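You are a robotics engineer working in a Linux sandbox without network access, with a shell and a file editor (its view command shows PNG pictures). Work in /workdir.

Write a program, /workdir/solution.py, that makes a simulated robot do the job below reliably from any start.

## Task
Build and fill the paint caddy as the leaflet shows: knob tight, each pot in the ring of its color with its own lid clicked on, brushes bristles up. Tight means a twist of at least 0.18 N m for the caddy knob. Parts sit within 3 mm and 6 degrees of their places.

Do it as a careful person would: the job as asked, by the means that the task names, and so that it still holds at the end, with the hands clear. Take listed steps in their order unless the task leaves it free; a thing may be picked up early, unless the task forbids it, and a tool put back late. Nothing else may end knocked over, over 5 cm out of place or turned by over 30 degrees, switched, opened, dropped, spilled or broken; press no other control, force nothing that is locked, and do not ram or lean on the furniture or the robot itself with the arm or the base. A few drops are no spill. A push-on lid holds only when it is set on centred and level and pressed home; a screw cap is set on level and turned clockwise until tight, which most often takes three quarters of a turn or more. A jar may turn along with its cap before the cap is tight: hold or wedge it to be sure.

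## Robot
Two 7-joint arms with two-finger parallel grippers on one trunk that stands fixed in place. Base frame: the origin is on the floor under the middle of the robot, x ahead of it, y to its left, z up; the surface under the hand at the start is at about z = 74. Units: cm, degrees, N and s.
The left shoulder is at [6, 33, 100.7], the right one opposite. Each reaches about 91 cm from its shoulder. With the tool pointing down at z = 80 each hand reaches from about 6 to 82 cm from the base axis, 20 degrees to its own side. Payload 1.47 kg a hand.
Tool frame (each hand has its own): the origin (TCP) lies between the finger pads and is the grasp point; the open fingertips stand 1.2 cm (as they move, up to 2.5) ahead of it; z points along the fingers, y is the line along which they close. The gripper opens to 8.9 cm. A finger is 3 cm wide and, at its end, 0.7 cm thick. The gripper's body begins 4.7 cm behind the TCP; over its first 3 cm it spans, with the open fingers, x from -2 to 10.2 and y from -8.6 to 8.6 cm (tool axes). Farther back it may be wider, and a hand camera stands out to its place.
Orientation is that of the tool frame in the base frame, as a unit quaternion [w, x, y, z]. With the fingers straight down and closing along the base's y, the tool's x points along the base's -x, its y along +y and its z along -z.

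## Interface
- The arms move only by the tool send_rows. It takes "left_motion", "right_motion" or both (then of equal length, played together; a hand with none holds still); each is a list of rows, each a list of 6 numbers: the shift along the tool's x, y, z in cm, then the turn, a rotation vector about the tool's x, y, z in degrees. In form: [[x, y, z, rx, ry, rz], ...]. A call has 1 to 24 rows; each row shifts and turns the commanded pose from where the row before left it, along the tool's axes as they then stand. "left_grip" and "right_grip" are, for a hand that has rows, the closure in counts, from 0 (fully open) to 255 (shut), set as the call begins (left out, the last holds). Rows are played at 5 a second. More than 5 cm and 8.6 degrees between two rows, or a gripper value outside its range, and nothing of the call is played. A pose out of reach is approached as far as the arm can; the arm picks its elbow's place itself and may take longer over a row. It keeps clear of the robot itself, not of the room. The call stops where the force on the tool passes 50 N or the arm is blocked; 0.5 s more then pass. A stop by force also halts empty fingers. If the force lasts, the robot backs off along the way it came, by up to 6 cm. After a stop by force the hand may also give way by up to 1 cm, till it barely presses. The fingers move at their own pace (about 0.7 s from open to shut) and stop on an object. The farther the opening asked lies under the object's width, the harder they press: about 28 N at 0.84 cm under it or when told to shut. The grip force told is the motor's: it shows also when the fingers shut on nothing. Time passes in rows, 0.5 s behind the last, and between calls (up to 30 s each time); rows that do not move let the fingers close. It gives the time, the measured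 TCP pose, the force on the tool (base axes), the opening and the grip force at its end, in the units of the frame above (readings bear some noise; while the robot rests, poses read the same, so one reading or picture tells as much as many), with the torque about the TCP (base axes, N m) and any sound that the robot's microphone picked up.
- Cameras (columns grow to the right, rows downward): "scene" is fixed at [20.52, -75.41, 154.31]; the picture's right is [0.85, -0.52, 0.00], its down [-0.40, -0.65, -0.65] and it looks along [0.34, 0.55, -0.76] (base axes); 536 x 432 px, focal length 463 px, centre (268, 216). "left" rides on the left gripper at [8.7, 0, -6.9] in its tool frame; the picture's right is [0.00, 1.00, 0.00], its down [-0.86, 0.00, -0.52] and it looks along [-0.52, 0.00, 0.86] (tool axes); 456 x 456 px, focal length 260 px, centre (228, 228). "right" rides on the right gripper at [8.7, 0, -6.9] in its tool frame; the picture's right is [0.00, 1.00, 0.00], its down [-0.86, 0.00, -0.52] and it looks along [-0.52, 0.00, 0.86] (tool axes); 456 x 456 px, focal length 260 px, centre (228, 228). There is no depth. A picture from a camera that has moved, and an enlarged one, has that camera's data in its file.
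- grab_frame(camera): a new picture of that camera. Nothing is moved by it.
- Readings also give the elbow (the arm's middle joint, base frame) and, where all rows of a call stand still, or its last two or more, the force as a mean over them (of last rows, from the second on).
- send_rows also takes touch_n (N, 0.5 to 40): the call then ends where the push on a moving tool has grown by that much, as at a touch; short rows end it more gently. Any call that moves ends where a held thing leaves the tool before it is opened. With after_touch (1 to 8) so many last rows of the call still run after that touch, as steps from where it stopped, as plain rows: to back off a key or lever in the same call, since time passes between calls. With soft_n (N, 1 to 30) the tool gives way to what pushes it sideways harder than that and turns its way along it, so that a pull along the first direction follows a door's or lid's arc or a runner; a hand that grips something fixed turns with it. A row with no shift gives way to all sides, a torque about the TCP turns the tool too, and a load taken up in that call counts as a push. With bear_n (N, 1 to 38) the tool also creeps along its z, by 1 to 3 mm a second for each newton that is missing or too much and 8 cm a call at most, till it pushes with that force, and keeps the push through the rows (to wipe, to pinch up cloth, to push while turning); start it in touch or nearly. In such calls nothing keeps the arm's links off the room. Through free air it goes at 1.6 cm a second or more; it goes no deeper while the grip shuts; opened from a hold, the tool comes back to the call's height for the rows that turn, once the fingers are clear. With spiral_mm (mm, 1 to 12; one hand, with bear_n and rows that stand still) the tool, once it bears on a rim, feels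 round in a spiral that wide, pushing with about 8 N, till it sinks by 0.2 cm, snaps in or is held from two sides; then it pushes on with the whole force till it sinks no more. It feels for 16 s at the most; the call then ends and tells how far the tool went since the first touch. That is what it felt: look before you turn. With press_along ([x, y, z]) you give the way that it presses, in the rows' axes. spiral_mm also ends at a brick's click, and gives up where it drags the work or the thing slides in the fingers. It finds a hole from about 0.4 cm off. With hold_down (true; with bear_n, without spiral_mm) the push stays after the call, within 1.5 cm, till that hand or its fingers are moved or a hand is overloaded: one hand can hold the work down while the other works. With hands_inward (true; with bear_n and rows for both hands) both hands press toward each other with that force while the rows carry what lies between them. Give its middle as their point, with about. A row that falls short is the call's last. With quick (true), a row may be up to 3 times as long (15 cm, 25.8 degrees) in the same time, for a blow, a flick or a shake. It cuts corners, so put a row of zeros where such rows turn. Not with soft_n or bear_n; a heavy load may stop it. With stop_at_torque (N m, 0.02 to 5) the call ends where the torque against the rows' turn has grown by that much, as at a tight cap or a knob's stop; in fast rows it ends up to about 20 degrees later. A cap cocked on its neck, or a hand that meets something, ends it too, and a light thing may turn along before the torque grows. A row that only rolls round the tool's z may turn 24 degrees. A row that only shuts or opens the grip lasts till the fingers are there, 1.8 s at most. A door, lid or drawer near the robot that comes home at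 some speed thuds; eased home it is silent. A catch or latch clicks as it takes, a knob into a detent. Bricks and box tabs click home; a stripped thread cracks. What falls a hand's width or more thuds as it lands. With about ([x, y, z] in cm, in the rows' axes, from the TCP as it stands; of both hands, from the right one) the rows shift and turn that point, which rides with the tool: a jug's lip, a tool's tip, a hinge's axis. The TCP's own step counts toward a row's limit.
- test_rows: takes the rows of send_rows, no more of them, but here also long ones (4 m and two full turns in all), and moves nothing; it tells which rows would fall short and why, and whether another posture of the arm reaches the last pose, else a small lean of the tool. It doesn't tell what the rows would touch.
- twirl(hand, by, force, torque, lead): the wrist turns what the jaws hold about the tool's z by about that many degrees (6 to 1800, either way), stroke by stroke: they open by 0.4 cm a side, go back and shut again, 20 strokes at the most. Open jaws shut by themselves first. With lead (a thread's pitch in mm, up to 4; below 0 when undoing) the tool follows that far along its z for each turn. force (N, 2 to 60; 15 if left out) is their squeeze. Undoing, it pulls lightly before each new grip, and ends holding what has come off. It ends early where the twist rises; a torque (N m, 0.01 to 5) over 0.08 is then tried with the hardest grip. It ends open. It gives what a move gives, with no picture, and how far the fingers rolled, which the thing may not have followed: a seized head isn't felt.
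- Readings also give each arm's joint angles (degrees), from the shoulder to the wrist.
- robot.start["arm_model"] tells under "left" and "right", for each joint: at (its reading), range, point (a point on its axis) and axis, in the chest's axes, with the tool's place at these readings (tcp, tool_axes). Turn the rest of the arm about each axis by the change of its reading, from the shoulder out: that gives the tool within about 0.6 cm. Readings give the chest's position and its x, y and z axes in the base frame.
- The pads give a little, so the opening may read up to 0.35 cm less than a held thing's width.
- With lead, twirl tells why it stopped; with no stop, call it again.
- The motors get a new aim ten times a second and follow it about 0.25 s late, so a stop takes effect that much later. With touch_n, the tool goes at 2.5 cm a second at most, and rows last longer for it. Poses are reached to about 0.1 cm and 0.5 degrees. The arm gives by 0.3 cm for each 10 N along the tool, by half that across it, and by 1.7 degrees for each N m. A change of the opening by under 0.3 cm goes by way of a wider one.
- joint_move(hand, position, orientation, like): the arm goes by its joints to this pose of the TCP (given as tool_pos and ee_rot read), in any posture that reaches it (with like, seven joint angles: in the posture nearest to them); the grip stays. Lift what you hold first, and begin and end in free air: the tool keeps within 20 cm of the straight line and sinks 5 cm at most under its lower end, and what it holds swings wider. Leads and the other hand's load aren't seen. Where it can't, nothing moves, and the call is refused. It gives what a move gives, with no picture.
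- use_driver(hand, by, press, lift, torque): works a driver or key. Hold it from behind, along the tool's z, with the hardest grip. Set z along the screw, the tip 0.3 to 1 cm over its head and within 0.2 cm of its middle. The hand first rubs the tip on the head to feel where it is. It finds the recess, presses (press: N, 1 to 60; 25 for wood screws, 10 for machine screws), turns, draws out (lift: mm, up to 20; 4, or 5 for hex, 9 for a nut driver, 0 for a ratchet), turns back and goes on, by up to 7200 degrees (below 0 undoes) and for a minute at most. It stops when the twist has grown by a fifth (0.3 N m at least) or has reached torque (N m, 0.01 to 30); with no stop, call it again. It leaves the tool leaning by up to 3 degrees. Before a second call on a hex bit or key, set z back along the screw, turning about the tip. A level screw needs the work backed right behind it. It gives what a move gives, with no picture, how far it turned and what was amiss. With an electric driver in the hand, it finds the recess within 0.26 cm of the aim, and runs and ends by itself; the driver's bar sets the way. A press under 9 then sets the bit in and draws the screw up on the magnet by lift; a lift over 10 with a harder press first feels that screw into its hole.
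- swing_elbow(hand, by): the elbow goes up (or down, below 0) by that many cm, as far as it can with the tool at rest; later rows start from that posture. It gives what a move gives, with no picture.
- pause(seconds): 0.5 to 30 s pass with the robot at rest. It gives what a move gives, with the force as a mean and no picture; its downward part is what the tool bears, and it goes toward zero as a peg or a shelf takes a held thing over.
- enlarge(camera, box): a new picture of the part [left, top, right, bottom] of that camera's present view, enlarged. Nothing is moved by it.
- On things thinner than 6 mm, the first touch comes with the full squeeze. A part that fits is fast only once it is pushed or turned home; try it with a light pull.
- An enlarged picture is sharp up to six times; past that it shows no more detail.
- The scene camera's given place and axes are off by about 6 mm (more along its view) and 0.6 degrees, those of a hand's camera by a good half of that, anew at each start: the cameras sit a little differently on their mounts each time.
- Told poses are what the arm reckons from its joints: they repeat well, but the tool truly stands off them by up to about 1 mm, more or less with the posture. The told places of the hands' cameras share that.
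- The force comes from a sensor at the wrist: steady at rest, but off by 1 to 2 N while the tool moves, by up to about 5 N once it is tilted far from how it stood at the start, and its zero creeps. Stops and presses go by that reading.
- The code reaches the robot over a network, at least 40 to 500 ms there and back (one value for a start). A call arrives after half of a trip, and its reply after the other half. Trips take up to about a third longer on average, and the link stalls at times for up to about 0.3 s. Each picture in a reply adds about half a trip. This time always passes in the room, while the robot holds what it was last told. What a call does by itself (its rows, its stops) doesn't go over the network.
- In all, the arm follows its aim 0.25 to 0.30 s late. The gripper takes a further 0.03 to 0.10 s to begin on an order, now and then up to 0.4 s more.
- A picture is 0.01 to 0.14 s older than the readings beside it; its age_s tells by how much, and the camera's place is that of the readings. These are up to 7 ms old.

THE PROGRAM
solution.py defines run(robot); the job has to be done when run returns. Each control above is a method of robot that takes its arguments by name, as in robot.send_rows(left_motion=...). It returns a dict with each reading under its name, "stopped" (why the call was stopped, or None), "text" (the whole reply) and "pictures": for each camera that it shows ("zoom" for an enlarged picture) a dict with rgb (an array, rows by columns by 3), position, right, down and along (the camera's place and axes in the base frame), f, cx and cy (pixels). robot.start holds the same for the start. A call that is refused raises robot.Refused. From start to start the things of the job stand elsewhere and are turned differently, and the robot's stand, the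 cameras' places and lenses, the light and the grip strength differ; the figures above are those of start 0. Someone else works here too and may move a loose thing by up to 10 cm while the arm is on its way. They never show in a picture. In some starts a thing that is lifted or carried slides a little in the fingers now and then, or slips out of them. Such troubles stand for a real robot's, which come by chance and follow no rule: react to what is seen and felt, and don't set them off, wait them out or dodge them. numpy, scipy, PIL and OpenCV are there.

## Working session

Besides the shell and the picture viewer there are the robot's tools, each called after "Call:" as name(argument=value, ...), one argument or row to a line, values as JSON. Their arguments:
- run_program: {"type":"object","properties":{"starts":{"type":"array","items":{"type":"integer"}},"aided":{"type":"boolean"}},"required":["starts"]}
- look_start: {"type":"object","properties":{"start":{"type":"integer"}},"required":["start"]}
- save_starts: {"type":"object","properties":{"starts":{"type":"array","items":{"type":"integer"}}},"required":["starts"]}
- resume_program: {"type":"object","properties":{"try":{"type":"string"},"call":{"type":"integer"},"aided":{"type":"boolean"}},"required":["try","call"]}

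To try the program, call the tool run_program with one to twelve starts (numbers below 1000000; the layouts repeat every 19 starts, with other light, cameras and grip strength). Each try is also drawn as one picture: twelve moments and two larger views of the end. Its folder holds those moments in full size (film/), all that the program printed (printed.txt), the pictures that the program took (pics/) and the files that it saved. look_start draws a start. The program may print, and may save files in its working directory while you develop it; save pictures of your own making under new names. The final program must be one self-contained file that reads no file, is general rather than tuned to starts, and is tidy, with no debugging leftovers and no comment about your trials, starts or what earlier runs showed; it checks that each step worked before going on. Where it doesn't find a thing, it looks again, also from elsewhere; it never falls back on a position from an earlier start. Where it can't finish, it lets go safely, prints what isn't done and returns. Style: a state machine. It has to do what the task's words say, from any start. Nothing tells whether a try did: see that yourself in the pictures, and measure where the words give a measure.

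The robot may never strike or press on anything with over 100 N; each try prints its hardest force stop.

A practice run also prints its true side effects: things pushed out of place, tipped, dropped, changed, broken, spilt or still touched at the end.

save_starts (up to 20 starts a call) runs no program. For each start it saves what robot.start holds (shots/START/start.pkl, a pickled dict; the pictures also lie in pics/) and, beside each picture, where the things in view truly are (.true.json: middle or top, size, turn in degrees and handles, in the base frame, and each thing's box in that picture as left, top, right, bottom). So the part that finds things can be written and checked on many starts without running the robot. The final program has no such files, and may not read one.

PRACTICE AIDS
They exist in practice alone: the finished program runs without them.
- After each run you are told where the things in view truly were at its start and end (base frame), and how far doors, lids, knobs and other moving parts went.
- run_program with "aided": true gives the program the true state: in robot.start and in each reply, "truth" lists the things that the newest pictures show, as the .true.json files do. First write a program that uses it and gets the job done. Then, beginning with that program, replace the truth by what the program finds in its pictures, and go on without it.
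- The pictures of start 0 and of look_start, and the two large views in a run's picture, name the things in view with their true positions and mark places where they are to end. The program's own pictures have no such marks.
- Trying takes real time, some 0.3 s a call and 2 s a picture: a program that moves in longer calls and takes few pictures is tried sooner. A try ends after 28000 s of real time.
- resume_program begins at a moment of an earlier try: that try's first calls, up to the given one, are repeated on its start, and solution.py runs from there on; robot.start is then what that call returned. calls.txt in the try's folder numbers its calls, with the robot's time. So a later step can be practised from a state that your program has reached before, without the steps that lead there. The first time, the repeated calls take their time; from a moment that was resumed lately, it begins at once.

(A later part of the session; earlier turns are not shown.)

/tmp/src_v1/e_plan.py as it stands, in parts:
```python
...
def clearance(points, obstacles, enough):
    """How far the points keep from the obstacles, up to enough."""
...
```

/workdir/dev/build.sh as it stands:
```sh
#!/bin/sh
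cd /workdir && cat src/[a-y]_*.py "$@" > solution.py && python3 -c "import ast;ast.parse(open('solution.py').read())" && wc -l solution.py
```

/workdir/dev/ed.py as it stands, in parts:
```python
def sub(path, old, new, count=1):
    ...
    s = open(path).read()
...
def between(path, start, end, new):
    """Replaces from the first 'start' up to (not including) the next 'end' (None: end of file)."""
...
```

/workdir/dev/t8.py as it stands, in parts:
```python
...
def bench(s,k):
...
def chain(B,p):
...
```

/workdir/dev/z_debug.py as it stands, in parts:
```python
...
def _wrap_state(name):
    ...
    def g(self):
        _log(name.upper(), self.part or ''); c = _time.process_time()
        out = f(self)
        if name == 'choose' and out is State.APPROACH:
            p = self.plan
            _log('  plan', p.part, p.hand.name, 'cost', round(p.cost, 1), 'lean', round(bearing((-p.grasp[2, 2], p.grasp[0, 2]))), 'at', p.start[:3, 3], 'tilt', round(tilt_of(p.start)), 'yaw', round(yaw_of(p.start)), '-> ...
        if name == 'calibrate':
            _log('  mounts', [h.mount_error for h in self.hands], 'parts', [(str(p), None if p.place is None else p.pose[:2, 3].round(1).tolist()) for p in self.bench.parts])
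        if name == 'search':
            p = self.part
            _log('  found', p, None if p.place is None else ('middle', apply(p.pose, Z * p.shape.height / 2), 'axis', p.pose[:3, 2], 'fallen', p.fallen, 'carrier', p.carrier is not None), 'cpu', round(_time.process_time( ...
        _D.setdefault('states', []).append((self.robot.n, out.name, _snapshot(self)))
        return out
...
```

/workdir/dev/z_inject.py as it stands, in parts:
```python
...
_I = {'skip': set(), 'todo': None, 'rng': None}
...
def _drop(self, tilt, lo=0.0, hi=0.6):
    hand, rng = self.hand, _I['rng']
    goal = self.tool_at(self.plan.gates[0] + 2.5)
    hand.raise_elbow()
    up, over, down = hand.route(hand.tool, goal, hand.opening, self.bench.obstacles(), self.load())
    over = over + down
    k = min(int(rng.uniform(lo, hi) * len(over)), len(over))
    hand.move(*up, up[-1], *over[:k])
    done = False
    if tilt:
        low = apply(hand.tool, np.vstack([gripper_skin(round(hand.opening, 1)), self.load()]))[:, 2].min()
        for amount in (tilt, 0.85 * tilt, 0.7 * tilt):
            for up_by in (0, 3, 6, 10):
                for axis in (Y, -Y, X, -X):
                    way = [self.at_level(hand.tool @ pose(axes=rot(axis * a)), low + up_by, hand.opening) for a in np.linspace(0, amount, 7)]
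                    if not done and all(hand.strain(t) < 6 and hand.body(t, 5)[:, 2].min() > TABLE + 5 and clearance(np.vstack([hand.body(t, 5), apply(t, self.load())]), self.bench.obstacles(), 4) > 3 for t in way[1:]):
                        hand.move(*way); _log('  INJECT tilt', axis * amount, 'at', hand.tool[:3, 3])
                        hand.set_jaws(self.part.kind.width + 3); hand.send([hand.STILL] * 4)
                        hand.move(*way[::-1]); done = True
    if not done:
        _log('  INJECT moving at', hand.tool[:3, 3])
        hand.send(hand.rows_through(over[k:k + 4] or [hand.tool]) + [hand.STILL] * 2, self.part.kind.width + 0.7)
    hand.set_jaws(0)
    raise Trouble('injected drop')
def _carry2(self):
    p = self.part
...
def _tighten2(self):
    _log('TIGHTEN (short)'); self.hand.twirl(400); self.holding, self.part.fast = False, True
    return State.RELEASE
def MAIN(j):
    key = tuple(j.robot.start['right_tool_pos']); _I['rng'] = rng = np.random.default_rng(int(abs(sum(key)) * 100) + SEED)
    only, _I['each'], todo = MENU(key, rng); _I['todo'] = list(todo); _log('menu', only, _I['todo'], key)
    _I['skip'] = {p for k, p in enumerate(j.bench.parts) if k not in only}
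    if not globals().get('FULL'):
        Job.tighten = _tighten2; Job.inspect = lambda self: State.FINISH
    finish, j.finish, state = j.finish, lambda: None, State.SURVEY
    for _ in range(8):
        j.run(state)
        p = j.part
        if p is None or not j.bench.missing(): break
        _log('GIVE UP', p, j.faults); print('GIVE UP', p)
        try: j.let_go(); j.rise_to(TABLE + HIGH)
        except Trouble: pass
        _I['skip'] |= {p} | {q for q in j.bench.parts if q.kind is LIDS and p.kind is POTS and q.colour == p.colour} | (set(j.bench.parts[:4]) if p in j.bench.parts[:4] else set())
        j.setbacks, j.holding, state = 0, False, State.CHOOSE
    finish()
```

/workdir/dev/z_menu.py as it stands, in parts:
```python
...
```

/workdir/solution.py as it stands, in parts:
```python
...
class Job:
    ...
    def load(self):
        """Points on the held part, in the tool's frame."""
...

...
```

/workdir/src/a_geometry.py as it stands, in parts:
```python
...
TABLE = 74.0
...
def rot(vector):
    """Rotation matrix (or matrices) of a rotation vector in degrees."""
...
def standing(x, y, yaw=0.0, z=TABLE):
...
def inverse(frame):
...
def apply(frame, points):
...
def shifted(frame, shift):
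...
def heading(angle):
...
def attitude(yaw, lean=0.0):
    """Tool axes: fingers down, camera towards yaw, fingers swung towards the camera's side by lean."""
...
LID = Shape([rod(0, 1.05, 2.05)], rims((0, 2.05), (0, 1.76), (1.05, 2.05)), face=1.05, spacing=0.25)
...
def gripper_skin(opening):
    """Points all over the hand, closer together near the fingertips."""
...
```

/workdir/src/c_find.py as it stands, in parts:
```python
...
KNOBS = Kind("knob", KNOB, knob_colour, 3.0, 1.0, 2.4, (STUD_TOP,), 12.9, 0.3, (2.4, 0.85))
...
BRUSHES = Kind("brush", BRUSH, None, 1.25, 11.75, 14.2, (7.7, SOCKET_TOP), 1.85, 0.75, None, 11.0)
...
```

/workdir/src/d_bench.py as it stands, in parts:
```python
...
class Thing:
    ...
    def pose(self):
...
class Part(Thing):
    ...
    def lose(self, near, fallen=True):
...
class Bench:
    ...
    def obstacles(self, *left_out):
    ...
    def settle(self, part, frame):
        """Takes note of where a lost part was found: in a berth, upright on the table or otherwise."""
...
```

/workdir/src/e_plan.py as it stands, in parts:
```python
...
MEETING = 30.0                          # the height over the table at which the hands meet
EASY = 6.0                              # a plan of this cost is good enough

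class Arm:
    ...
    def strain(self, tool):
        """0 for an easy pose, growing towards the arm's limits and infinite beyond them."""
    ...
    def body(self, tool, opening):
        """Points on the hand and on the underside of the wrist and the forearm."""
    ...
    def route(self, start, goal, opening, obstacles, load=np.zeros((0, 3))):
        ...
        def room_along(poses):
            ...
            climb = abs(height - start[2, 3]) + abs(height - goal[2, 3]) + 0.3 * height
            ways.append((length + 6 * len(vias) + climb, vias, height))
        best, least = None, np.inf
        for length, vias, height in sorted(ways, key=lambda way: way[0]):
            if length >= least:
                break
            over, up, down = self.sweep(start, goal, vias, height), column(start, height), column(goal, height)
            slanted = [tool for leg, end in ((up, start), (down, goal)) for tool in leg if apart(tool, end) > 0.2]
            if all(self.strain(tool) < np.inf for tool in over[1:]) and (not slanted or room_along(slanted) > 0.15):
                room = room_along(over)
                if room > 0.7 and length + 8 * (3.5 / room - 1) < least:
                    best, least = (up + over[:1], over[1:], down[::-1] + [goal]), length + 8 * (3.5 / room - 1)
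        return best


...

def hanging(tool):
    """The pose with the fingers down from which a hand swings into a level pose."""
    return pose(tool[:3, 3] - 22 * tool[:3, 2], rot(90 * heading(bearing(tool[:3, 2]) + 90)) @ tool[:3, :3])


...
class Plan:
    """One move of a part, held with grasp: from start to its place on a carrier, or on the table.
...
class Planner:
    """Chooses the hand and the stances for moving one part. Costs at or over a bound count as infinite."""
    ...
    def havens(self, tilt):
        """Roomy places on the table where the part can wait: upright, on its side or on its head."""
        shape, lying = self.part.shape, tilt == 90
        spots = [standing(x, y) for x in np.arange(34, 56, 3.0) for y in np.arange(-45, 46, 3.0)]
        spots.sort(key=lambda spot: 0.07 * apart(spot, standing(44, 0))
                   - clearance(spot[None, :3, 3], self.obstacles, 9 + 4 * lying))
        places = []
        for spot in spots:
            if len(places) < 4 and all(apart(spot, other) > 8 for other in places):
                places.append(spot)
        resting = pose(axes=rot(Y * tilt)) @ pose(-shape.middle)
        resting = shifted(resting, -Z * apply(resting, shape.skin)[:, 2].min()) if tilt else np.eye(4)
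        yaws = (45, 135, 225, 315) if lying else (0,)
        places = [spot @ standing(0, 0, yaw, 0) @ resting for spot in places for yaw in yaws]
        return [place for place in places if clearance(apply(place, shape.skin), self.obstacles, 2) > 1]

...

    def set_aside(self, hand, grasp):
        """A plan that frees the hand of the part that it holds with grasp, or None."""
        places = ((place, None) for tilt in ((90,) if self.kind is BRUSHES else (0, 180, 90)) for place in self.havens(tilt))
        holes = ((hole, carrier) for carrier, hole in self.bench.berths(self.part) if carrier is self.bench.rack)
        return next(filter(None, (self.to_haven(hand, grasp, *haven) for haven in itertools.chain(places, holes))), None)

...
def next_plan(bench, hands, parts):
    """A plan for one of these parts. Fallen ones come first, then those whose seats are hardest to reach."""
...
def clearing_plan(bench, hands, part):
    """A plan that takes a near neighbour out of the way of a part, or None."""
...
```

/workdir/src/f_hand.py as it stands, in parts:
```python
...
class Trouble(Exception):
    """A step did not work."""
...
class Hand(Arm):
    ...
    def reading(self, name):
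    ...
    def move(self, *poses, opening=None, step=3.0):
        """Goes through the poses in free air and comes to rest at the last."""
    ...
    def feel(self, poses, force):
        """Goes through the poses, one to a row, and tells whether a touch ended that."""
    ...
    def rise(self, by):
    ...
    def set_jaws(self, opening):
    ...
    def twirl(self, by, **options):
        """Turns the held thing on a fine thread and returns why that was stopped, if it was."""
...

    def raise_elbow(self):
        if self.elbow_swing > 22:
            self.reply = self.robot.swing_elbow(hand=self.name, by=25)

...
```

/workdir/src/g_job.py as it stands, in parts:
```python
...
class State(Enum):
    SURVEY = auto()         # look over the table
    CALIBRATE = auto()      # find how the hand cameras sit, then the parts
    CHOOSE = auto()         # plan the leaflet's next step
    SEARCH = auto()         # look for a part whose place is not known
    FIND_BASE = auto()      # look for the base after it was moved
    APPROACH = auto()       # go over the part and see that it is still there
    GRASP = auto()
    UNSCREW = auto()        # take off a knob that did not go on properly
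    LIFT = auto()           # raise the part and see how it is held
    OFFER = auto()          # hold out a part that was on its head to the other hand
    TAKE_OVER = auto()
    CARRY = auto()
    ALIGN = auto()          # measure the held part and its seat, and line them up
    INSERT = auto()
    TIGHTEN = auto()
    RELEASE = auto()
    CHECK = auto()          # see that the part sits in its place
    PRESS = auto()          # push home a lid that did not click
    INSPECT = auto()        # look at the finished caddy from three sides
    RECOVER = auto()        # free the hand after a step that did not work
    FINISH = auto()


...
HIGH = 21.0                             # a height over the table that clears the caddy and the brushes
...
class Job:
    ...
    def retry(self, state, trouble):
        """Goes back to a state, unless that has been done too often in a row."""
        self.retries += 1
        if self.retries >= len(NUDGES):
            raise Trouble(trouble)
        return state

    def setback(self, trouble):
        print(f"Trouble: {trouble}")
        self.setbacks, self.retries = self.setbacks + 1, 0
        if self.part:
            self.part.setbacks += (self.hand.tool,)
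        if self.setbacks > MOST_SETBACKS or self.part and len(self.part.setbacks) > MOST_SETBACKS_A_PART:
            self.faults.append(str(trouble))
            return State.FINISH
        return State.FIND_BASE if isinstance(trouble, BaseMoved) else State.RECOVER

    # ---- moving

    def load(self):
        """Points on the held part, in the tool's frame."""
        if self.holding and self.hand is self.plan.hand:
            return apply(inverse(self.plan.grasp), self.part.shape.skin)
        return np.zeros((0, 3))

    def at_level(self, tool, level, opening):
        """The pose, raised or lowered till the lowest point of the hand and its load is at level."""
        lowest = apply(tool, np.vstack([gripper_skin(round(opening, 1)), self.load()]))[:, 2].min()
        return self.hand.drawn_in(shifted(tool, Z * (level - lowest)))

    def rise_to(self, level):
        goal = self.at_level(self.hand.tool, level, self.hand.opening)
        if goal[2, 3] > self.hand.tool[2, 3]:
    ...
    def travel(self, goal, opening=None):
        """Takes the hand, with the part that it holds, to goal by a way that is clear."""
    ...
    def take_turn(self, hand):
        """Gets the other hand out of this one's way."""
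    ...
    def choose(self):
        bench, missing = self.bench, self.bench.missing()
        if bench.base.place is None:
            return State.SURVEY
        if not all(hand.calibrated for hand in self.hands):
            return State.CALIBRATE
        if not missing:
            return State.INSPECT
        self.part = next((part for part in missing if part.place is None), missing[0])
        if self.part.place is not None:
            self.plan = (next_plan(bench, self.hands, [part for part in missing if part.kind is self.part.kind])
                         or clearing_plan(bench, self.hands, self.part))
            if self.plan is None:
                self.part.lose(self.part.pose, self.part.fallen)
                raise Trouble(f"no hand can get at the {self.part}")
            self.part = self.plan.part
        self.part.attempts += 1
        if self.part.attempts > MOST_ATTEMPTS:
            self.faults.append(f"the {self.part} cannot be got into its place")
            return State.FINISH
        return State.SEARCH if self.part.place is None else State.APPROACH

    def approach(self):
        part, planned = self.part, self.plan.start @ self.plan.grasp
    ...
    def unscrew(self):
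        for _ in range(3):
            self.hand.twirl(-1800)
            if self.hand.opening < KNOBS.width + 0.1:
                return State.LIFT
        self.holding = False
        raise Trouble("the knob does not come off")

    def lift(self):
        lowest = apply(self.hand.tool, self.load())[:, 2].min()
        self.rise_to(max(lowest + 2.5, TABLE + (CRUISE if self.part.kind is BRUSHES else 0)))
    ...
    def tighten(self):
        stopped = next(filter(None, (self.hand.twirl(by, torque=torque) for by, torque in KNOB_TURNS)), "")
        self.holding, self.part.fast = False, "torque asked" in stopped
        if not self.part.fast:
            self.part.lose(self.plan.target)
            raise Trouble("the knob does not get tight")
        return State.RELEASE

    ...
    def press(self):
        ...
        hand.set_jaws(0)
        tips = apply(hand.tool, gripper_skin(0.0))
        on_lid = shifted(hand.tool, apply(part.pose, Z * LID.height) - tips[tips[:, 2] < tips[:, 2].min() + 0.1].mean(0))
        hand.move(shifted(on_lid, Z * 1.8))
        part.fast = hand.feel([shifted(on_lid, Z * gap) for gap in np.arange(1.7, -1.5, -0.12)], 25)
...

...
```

```bash
cd /workdir; cat > /tmp/e3.py <<'E'
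exec(open('/workdir/dev/ed.py').read())
P='src/e_plan.py'; H='src/f_hand.py'; J='src/g_job.py'
sub(P,'''            if all(self.strain(tool) < np.inf for tool in over[1:]) and (not slanted or room_along(slanted) > 0.15):
''','''            easy = [self.strain(tool) < np.inf for tool in over]
            reached = all(easy[1:]) or self.strain(start) == np.inf and easy[-1] and easy == sorted(easy)
            if reached and (not slanted or room_along(slanted) > 0.15):
''')
sub(P,'np.arange(34, 56, 3.0)','np.arange(37, 59, 3.0)')
sub(P,'standing(44, 0)','standing(46, 0)')
sub(P,'''def hanging(tool):''','''def pressing(point, axes):
    """The tool's pose with these axes whose shut fingers have their tips on point."""
    tips = gripper_skin(0.0) @ axes.T
    return pose(point - tips[tips[:, 2] < tips[:, 2].min() + 0.1].mean(0), axes)


def hanging(tool):''')
sub(P,'''    def set_aside(self, hand, grasp):''','''    def raking(self):
        """A plan that draws the part into the open under the shut fingertips, or None."""
        frame, shape = self.part.pose, self.part.shape
        skin, shares = apply(frame, shape.skin), (0, 0.15, 0.3, 0.5, 0.75, 1)
        ways = [(np.array([clearance(skin + share * way, self.obstacles, 5) for share in shares]), way)
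                for way in (RAKE * heading(angle) for angle in range(0, 360, 20))]
        ways = [(5 - rooms.mean(), way) for rooms, way in ways if rooms.min() > min(rooms[0], 0.3) - 0.3 and rooms[-1] > 1.5]
        spots = apply(frame, np.outer((0.5, 0.3, 0.7, 0.1, 0.85)[:5 if self.kind is BRUSHES else 1], Z * shape.height))
        best, bound = None, np.inf
        for (cost, way), spot, hand in itertools.product(sorted(ways, key=lambda way: way[0])[:4], spots, self.hands):
            top = skin[np.hypot(*(skin - spot)[:, :2].T) < 1.6, 2].max(initial=spot[2])
            for yaw, lean in itertools.product(range(0, 360, 30), (0, 20, -20)):
                tool = pressing(np.array([*spot[:2], top]), attitude(yaw, lean))
                stroke = [shifted(tool, share * way - 0.3 * Z) for share in (0, 0.3, 0.6, 1)]
                total = 2 * cost + abs(lean) / 20 + hand.strain(shifted(tool, Z * 3)) + hand.strain(stroke[-1])
                if total < bound and all(clearance(hand.body(each, 0.0), self.obstacles, 1) > 0.2 for each in stroke):
                    best, bound = Plan(total, self.part, hand, inverse(frame) @ tool, frame, shifted(frame, way)), total
        return best

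    def set_aside(self, hand, grasp):''')
sub(P,'''EASY = 6.0 ''','''RAKE = 7.0                              # how far a part is drawn out of a tight spot
EASY = 6.0 ''')
sub(H,'''    def raise_elbow(self):''','''    def untwist(self):
        """Rolls the hand back from the end of the wrist's range."""
        twist = self.reading("joint angles")[6]
        if abs(twist) > 120:
            self.move(self.tool @ pose(axes=rot(Z * self.side * twist / 2)))

    def raise_elbow(self):''')
sub(J,'''    GRASP = auto()
''','''    RAKE = auto()           # draw a fallen part out of a spot where it cannot be gripped
    GRASP = auto()
''')
between(J,'        if self.part.place is not None:\n            self.plan = (next_plan','        self.part.attempts += 1','''        state = State.SEARCH
        if self.part.place is not None:
            state, self.plan = self.next_move([part for part in missing if part.kind is self.part.kind])
            self.part = self.plan.part
''')
sub(J,'''        return State.SEARCH if self.part.place is None else State.APPROACH

''','''        return state

    def next_move(self, parts):
        """The state that begins a move of one of these parts, or makes way for one, and the plan for it."""
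        plan = next_plan(self.bench, self.hands, parts)
        if plan is None and self.part.fallen:
            plan = Planner(self.bench, self.hands, self.part).raking()
            if plan:
                return State.RAKE, plan
        plan = plan or clearing_plan(self.bench, self.hands, self.part)
        if plan is None:
            self.part.lose(self.part.pose, self.part.fallen)
            raise Trouble(f"no hand can get at the {self.part}")
        return State.APPROACH, plan

    def rake(self):
        hand, plan = self.plan.hand, self.plan
        on_top, way = plan.start @ plan.grasp, plan.place[:3, 3] - plan.start[:3, 3]
        self.take_turn(hand)
        self.travel(shifted(on_top, Z * 1.5), 0.0)
        self.part.lose(plan.place)
        if hand.feel([shifted(on_top, Z * gap) for gap in np.arange(1.4, -0.9, -0.12)], 3):
            hand.feel([shifted(hand.tool, share * way - 0.2 * Z) for share in np.linspace(0, 1, 20)], 14)
        self.rise_to(TABLE + HIGH)
        return State.CHOOSE

''')
sub(J,'''            if self.hand.opening < KNOBS.width + 0.1:
                return State.LIFT
        self.holding = False
''','''            if self.hand.opening < KNOBS.width + 0.1:
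                self.hand.rise(2.5)
                self.hand.untwist()
                return State.LIFT
        self.holding = False
        self.hand.untwist()
''')
sub(J,'''        if not self.part.fast:
            self.part.lose(self.plan.target)
''','''        self.hand.untwist()
        if not self.part.fast:
            self.part.lose(self.plan.target)
''')
between(J,'        tips = apply(hand.tool, gripper_skin(0.0))','        hand.move(shifted(on_lid, Z * 1.8))','''        on_lid = pressing(apply(part.pose, Z * LID.height), hand.tool[:3, :3])
''')
sub('dev/z_debug.py',"if name == 'choose' and out is State.APPROACH:","if name == 'choose' and out in (State.APPROACH, State.RAKE):")
sub('dev/z_inject.py','''                        hand.move(*way[::-1]); done = True
''','''                        _I['at'] = hand.tool; hand.move(*way[::-1]); done = True
''')
sub('dev/z_inject.py','''    hand.set_jaws(0)
    raise Trouble('injected drop')''','''    hand.set_jaws(0)
    if done: self.holding = False; self.part.lose(_I['at'])
    raise Trouble('injected drop')''')
sub('dev/z_inject.py','self.hand.twirl(400); self.holding','self.hand.twirl(1800); self.hand.untwist(); self.holding')
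E
python3 /tmp/e3.py
cat > dev/t9.py <<'E'
exec(open('/workdir/dev/t8.py').read().split("if __name__")[0])
rng=np.random.default_rng(int(sys.argv[1]))
for k,tilt in eval(sys.argv[2]):
    for rep in range(4):
        s=rng.choice(sorted(L)); B=bench(s,k); p=B.parts[k]; p.lose(p.pose)
        for _ in range(2000):
            c=B.base.pose[:2,3]+rng.normal(0,12,2)
            axes=rot(Z*rng.uniform(0,360))@rot(Y*tilt)
            f=pose((*c,TABLE),axes)@pose(-Z*p.shape.height/2); f=shifted(f,Z*(TABLE-apply(f,p.shape.skin)[:,2].min()))
            room=clearance(apply(f,p.shape.skin),B.obstacles(p),9)
            if 0<room<.3: break
        B.settle(p,f); t0=time.time(); pl=Planner(B,arms,p).raking(); t=time.time()-t0
        print(s,p,tilt,c.round(),'room',round(room,1),chain(B,p)[:1] ,'rake',pl and (pl.hand.side,round(pl.cost,1),(pl.place-pl.start)[:2,3]),round(t),'s',flush=True)
E
export OMP_NUM_THREADS=1; (timeout 400 python3 dev/t9.py 1 "[(3,82),(7,90),(12,180)]" > /tmp/o1.txt 2>&1 &  timeout 400 python3 dev/t9.py 2 "[(17,90),(2,90),(1,100)]" > /tmp/o2.txt 2>&1; wait); cat /tmp/o1.txt /tmp/o2.txt | cut -c1-200
```

```text
7 gold knob 82 [49.  1.] room 0.0 ['L50:9.4->0(1s)'] rake (-1, np.float64(6.5), array([-3.5 , -6.06])) 0 s
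8 gold knob 82 [ 65. -11.] room 0.0 ['R55:9.7->0(0s)'] rake None 0 s
11 gold knob 82 [84. 25.] room 0.1 ['L-35:10.7->0(0s)'] rake None 0 s
4 gold knob 82 [46.  9.] room 0.1 ['NONE(10s)'] rake (1, np.float64(5.1), array([-6.58,  2.39])) 0 s
7 green pot 90 [44. -0.] room 0.3 ['R-40:19.9->0(2s)'] rake (-1, np.float64(6.0), array([ 3.5 , -6.06])) 0 s
1 green pot 90 [ 60. -14.] room 0.2 ['R89:24.7->90(11s)'] rake (-1, np.float64(7.9), array([-7.,  0.])) 0 s
3 green pot 90 [55. -1.] room 0.3 ['R-55:19.8->90(15s)'] rake (-1, np.float64(7.8), array([-6.58, -2.39])) 0 s
4 green pot 90 [51. 15.] room 0.2 ['R-40:10.6->0(2s)'] rake (1, np.float64(4.8), array([-1.22,  6.89])) 0 s
14 yellow lid 180 [46. -4.] room 0.3 ['handover -1 -180 0.4 x49.0(0s)'] rake (-1, np.float64(4.3), array([-3.5 ,  6.06])) 0 s
1 yellow lid 180 [74. -8.] room 0.2 ['handover -1 -165 1.9 x54.0(0s)'] rake (-1, np.float64(6.1), array([ 3.5 , -6.06])) 0 s
7 yellow lid 180 [77. 25.] room 0.2 ['handover 1 -162 5.5 x59.0(0s)'] rake (1, np.float64(5.8), array([-7.,  0.])) 0 s
5 yellow lid 180 [ 62. -12.] room 0.2 ['handover -1 -180 2.6 x49.0(1s)'] rake (-1, np.float64(6.7), array([-6.58, -2.39])) 0 s
14 teal brush 90 [53.  7.] room 0.1 ['R-50:2.8->base(1s)'] rake (1, np.float64(4.5), array([-1.22,  6.89])) 0 s
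4 teal brush 90 [ 67. -10.] room 0.1 ['R-55:10.3->base(1s)'] rake None 0 s
7 teal brush 90 [ 51. -13.] room 0.0 ['R-50:2.9->base(1s)'] rake (-1, np.float64(4.5), array([-5.36, -4.5 ])) 0 s
15 teal brush 90 [ 63. -21.] room 0.1 ['R50:4.6->base(1s)'] rake (-1, np.float64(4.5), array([-6.58, -2.39])) 0 s
6 brown carrying grip 90 [ 64. -22.] room 0.2 ['NONE(13s)'] rake None 0 s
3 brown carrying grip 90 [59.  5.] room 0.1 ['R-45:5.9->base(1s)'] rake (1, np.float64(8.7), array([6.58, 2.39])) 0 s
5 brown carrying grip 90 [70. -9.] room 0.1 ['NONE(16s)'] rake (-1, np.float64(7.6), array([ 3.5 , -6.06])) 0 s
10 brown carrying grip 90 [ 49. -15.] room 0.1 ['NONE(18s)'] rake (-1, np.float64(6.3), array([-1.22, -6.89])) 0 s
4 black brush holder 100 [ 49. -13.] room 0.0 ['NONE(2s)'] rake (-1, np.float64(6.0), array([ 6.58, -2.39])) 0 s
8 black brush holder 100 [79.  9.] room 0.3 ['NONE(3s)'] rake (1, np.float64(8.1), array([-5.36,  4.5 ])) 0 s
4 black brush holder 100 [62. -9.] room 0.1 ['NONE(2s)'] rake (-1, np.float64(7.7), array([-5.36, -4.5 ])) 0 s
14 black brush holder 100 [79. -5.] room 0.1 ['NONE(4s)'] rake (-1, np.float64(9.4), array([-3.5 , -6.06])) 0 s
```

```bash
cd /workdir; python3 - <<'E'
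import pickle
K=[tuple(pickle.load(open(f'/workdir/shots/{s}/start.pkl','rb'))['right_tool_pos']) for s in (0,3,4,5)]
open('/workdir/dev/z_menu.py','w').write(f'''SEED = 1
CAP = 1750
MOST_SETBACKS_A_PART = 4
def MENU(key, rng):
    K = {K}
    k = int(np.argmin([np.linalg.norm(np.subtract(key, q)) for q in K]))
    return [([4, 6, 8, 10, 12, 14], 3, [('lid', 115)] * 8),
            ([0, 1, 2, 3], 4, [('spacer', 0, 0.8, 1.0), ('holder', 95), ('holder', 0, 0.8, 1.0), ('holder', 0, 0.5, 0.9), ('grip', 0, 0.8, 1.0), ('grip', 0, 0.6, 0.9), ('knob', 0, 0.8, 1.0), ('knob', 0, 0.7, 0.9), ('knob', 0, 0.7, 1.0)]),
            ([0, 1] + list(range(4, 16)), 2, [('lid', 0, 0.55, 0.95)] * 10),
            (list(range(10)) + [16, 17, 18, 19], 2, [('brush', 0, 0.6, 0.95)] * 8)][k]
''')
E
dev/build.sh dev/z_debug.py dev/z_inject.py dev/z_menu.py; python3 -c "
import solution"; cat > dev/ev.sh <<'E'
#!/bin/sh
grep -n "TROUBLE\|INJECT\|  found\|GIVE UP\|  plan .*\(tilt [1-9]\|table\)\|fallen \[.*None\|OFFER\| RAKE\| PRESS\|UNSCREW\|FIND_BASE\|Error" /workdir/runs/$1/log.txt | sed "s/ | .*//; s/'middle', //; s/'axis', //; s/array//g; s/np\.\(True\|False\)_/\1/g; s/ cpu.*//" | cut -c1-${W:-160}
E
```

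```text
2397 solution.py
```

Call:
run_program(
  starts=[0,3,4,5],
  aided=true,
)

```text
start 0: the program ran to its end; ended at 1007 s after 457 calls; force stops 0; side effects: none; picture: runs/020_start0/film.png
truly, at the start (base frame, cm): caddy base middle [60.5, -6.3, 81.0], turned -77.0 degrees; red paint pot middle [79.0, 26.1, 75.9], turned 150.0 degrees; orange paint pot middle [42.5, 34.7, 75.9], turned -114.0 degrees; yellow paint pot middle [36.9, -5.7, 75.9], turned -161.0 degrees; green paint pot middle [61.3, 15.1, 75.9], turned 85.0 degrees; blue paint pot middle [47.0, 10.6, 75.9], turned -38.0 degrees; purple paint pot middle [40.4, 24.6, 75.9], turned 172.0 degrees; spacer tube middle [43.2, 1.9, 76.6], turned 76.0 degrees; brush holder middle [69.5, 32.1, 74.9], turned 26.0 degrees; carrying grip middle [49.9, 19.0, 76.0], turned 149.0 degrees; chubby brush middle [67.8, -25.9, 83.1], turned 94.0 degrees; chubby brush middle [68.2, -31.4, 83.1], turned 164.0 degrees; chubby brush middle [68.6, -36.9, 83.1], turned -126.0 degrees; chubby brush middle [69.0, -42.3, 83.1], turned -56.0 degrees; red pot lid middle [56.9, -47.5, 74.6], turned -115.0 degrees; orange pot lid middle [42.0, -25.3, 74.6], turned -164.0 degrees
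truly, at the end (base frame, cm): caddy base middle [60.5, -6.3, 81.0], turned -77.0 degrees; red paint pot middle [53.5, -8.0, 77.7], turned 111.0 degrees; blue paint pot middle [62.7, 0.7, 77.7], turned -29.0 degrees; spacer tube middle [43.2, 1.9, 76.6], turned 76.0 degrees; brush holder middle [69.5, 32.1, 74.9], turned 26.0 degrees; carrying grip middle [49.9, 19.0, 76.0], turned 149.0 degrees; chubby brush middle [68.2, -31.4, 83.1], turned 164.0 degrees; chubby brush middle [68.6, -36.9, 83.1], turned -126.0 degrees; chubby brush middle [69.0, -42.3, 83.1], turned -56.0 degrees; red pot lid middle [53.5, -8.0, 79.5], turned -90.0 degrees; orange pot lid middle [42.0, -25.3, 74.6], turned -164.0 degrees; yellow pot lid middle [64.0, -38.7, 74.6], turned 168.0 degrees; green pot lid middle [40.2, -9.1, 74.6], turned 30.0 degrees; purple pot lid middle [55.1, -27.2, 74.6], turned -74.0 degrees; caddy knob middle [70.2, 16.7, 75.3], turned -179.0 degrees; brush block middle [68.4, -34.1, 76.3], turned -86.0 degrees
Trouble: injected drop
Trouble: injected drop
Trouble: injected drop
Trouble: no hand can get at the yellow lid
Trouble: no hand can get at the yellow lid
Trouble: no hand can get at the yellow lid
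Trouble: no hand can get at the yellow lid
GIVE UP yellow lid
Not done: no hand can get at the yellow lid

start 3: the program ran to its end; ended at 1753 s after 579 calls; force stops 0; side effects: none; picture: runs/020_start3/film.png
truly, at the start (base frame, cm): caddy base middle [61.4, -12.8, 81.0], turned -85.0 degrees; red paint pot middle [42.3, 21.7, 75.9], turned -146.0 degrees; orange paint pot middle [66.3, 13.3, 75.9], turned 86.0 degrees; yellow paint pot middle [70.6, 26.1, 75.9], turned 99.0 degrees; green paint pot middle [48.6, 14.4, 75.9], turned -158.0 degrees; blue paint pot middle [68.2, 1.6, 75.9], turned 179.0 degrees; purple paint pot middle [53.8, 3.4, 75.9], turned 6.0 degrees; spacer tube middle [42.7, -12.4, 76.6], turned 9.0 degrees; brush holder middle [76.5, 11.1, 74.9], turned -156.0 degrees; carrying grip middle [80.9, 19.1, 76.0], turned -57.0 degrees; chubby brush middle [71.8, -38.7, 83.1], turned 84.0 degrees; chubby brush middle [71.2, -44.2, 83.1], turned 154.0 degrees; chubby brush middle [70.7, -49.7, 83.1], turned -136.0 degrees; chubby brush middle [70.1, -55.1, 83.1], turned -66.0 degrees; red pot lid middle [62.8, -40.6, 74.6], turned -151.0 degrees; orange pot lid middle [39.6, -51.7, 74.6], turned -154.0 degrees
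truly, at the end (base frame, cm): caddy base middle [61.4, -12.8, 81.0], turned -85.0 degrees; red paint pot middle [42.3, 21.7, 75.9], turned -146.0 degrees; orange paint pot middle [66.3, 13.3, 75.9], turned 86.0 degrees; yellow paint pot middle [70.6, 26.1, 75.9], turned 99.0 degrees; green paint pot middle [48.7, 14.5, 75.9], turned -159.0 degrees; blue paint pot middle [68.2, 1.6, 75.9], turned 179.0 degrees; purple paint pot middle [53.8, 3.4, 75.9], turned 6.0 degrees; spacer tube middle [61.5, -12.9, 78.4], turned -56.0 degrees; brush holder middle [61.4, -12.8, 81.9], turned -175.0 degrees; carrying grip middle [57.8, -6.8, 77.8], turned 84.0 degrees; chubby brush middle [71.8, -38.7, 83.1], turned 84.0 degrees; chubby brush middle [71.2, -44.2, 83.1], turned 154.0 degrees; chubby brush middle [70.7, -49.7, 83.1], turned -136.0 degrees; chubby brush middle [70.1, -55.1, 83.1], turned -66.0 degrees; green pot lid middle [54.3, -38.9, 74.6], turned 161.0 degrees; blue pot lid middle [41.2, -25.7, 74.6], turned -99.0 degrees
Trouble: injected drop
Trouble: injected drop
Trouble: injected drop
Trouble: the black brush holder cannot be put in as it is held
Trouble: injected drop
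Trouble: injected drop
Trouble: injected drop
in views_round
    self.travel(goal, None if self.holding else FULL_OPENING)
    ~~~~~~~~~~~^^^^^^^^^^^^^^^^^^^^^^^^^^^^^^^^^^^^^^^^^^^^^^
  File "solution.py", line 1735, in travel
    hand.move(*up, up[-1], *over, over[-1], *down, opening=opening)
    ~~~~~~~~~^^^^^^^^^^^^^^^^^^^^^^^^^^^^^^^^^^^^^^^^^^^^^^^^^^^^^^
  File "solution.py", line 1561, in move
    stopped = self.send(self.rows_through(poses, step) + [self.STILL] * 2, opening)
  File "solution.py", line 1543, in send
    self.reply = self.robot.send_rows(**{f"{self.name}_motion": rows[first:first + 24]}, **options)
                 ~~~~~~~~~~~~~~~~~~~~^^^^^^^^^^^^^^^^^^^^^^^^^^^^^^^^^^^^^^^^^^^^^^^^^^^^^^^^^^^^^^
  File "solution.py", line 2215, in call
    if _D['t'] > globals().get('CAP', 3200): raise RuntimeError('time cap')
                                             ^^^^^^^^^^^^^^^^^^^^^^^^^^^^^^
RuntimeError: time cap

start 4: the program ran to its end; ended at 1752 s after 744 calls; force stops 0; side effects: none; picture: runs/020_start4/film.png
truly, at the start (base frame, cm): caddy base middle [57.0, 3.0, 81.0], turned -90.0 degrees; red paint pot middle [54.2, 19.9, 75.9], turned 28.0 degrees; orange paint pot middle [51.2, 41.2, 75.9], turned -146.0 degrees; yellow paint pot middle [63.1, 33.9, 75.9], turned 179.0 degrees; green paint pot middle [33.1, 33.0, 75.9], turned 127.0 degrees; blue paint pot middle [42.0, 24.5, 75.9], turned -92.0 degrees; purple paint pot middle [61.4, 26.8, 75.9], turned -89.0 degrees; spacer tube middle [67.2, 44.1, 76.6], turned -176.0 degrees; brush holder middle [83.7, 30.4, 74.9], turned -141.0 degrees; carrying grip middle [42.3, 11.4, 76.0], turned -141.0 degrees; chubby brush middle [64.7, -16.2, 83.1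], turned 94.0 degrees; chubby brush middle [65.1, -21.7, 83.1], turned 164.0 degrees; chubby brush middle [65.6, -27.2, 83.1], turned -126.0 degrees; chubby brush middle [66.0, -32.6, 83.1], turned -56.0 degrees; red pot lid middle [72.4, -0.5, 74.6], turned -24.0 degrees; orange pot lid middle [74.7, -30.9, 74.6], turned 48.0 degrees
truly, at the end (base frame, cm): caddy base middle [57.0, 3.0, 81.0], turned -90.0 degrees; red paint pot middle [49.8, 3.0, 77.7], turned 21.0 degrees; orange paint pot middle [53.4, -3.4, 77.7], turned 131.0 degrees; yellow paint pot middle [60.7, -3.3, 77.7], turned 59.0 degrees; green paint pot middle [64.4, 3.0, 77.7], turned 158.0 degrees; blue paint pot middle [60.7, 9.3, 77.7], turned -41.0 degrees; purple paint pot middle [53.4, 9.3, 77.7], turned -89.0 degrees; spacer tube middle [57.0, 3.0, 78.4], turned 154.0 degrees; brush holder middle [57.0, 3.0, 81.9], turned -179.0 degrees; carrying grip middle [42.3, 11.4, 76.0], turned -141.0 degrees; chubby brush middle [65.1, -21.7, 83.1], turned 164.0 degrees; chubby brush middle [65.6, -27.2, 83.1], turned -126.0 degrees; chubby brush middle [66.0, -32.6, 83.1], turned -56.0 degrees; red pot lid middle [72.4, -0.5, 74.6], turned -24.0 degrees; orange pot lid middle [53.4, -3.4, 79.5], turned 108.0 degrees; yellow pot lid middle [60.7, -3.3, 79.5], turned 101.0 degrees
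Trouble: injected drop
Trouble: injected drop
Trouble: injected drop
Trouble: injected drop
Trouble: the blue lid is not where it was seen
Trouble: the fingers did not close on the blue lid
GIVE UP blue lid
Trouble: injected drop
nt call last):
  File "solution.py", line 2319, in run
    if 'MAIN' in globals(): MAIN(j)
                            ~~~~^^^
  File "solution.py", line 2379, in MAIN
    j.run(state)
    ~~~~~^^^^^^^
  File "solution.py", line 1685, in run
    state = getattr(self, state.name.lower())()
  File "solution.py", line 2237, in g
    out = f(self)
  File "solution.py", line 1967, in approach
    view = self.hand.look()
  File "solution.py", line 2295, in _look2
    v = _look(self, points, box); v.n = _D['pic']
  File "solution.py", line 1621, in look
    picture = self.robot.grab_frame(camera=self.name)["pictures"][self.name]
              ~~~~~~~~~~~~~~~~~~~~~^^^^^^^^^^^^^^^^^^
  File "solution.py", line 2215, in call
    if _D['t'] > globals().get('CAP', 3200): raise RuntimeError('time cap')
                                             ^^^^^^^^^^^^^^^^^^^^^^^^^^^^^^
RuntimeError: time cap

start 5: the program ran to its end; ended at 1406 s after 599 calls; force stops 0; side effects: none; picture: runs/020_start5/film.png
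truly, at the start (base frame, cm): caddy base middle [62.2, 0.8, 81.0], turned 5.0 degrees; red paint pot middle [61.8, 20.8, 75.9], turned -101.0 degrees; orange paint pot middle [38.4, 12.4, 75.9], turned -64.0 degrees; yellow paint pot middle [68.0, 16.2, 75.9], turned 14.0 degrees; green paint pot middle [53.6, 16.4, 75.9], turned 175.0 degrees; blue paint pot middle [29.8, 16.7, 75.9], turned -178.0 degrees; purple paint pot middle [61.7, 27.1, 75.9], turned 123.0 degrees; spacer tube middle [76.9, 34.4, 76.6], turned -90.0 degrees; brush holder middle [58.1, 43.3, 74.9], turned -80.0 degrees; carrying grip middle [45.4, 5.7, 76.0], turned -118.0 degrees; chubby brush middle [65.2, -18.1, 83.1], turned 92.0 degrees; chubby brush middle [65.5, -23.6, 83.1], turned 162.0 degrees; chubby brush middle [65.7, -29.1, 83.1], turned -128.0 degrees; chubby brush middle [65.9, -34.6, 83.1], turned -58.0 degrees; red pot lid middle [53.2, -15.3, 74.6], turned 92.0 degrees; orange pot lid middle [54.6, -22.3, 74.6], turned -169.0 degrees
truly, at the end (base frame, cm): caddy base middle [62.2, 0.8, 81.0], turned 5.0 degrees; red paint pot middle [62.9, -6.5, 77.7], turned 28.0 degrees; orange paint pot middle [68.9, -2.3, 77.7], turned -97.0 degrees; yellow paint pot middle [68.2, 4.9, 77.7], turned 19.0 degrees; green paint pot middle [61.6, 8.0, 77.7], turned 142.0 degrees; blue paint pot middle [55.6, 3.9, 77.7], turned 126.0 degrees; purple paint pot middle [56.2, -3.4, 77.7], turned 117.0 degrees; spacer tube middle [62.2, 0.7, 78.4], turned -114.0 degrees; brush holder middle [62.2, 0.7, 81.9], turned -84.0 degrees; carrying grip middle [62.2, 0.7, 84.8], turned -105.0 degrees; chubby brush middle [64.7, -1.4, 84.3], turned 64.0 degrees; chubby brush middle [64.2,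 3.1, 84.3], turned -36.0 degrees; chubby brush middle [59.8, 2.8, 84.3], turned -118.0 degrees; chubby brush middle [60.1, -1.7, 84.3], turned -11.0 degrees; red pot lid middle [53.2, -15.3, 74.6], turned 92.0 degrees; orange pot lid middle [54.6, -22.3, 74.6], turned -169.0 degrees
Trouble: injected drop
Trouble: injected drop
Trouble: injected drop
Trouble: injected drop
Trouble: the left hand did not get where it was sent (stopped in row 1 (left hand): the held thing left the tool; the commanded pose is now the measured one)
Trouble: injected drop
Trouble: injected drop
The caddy is built and filled.
```

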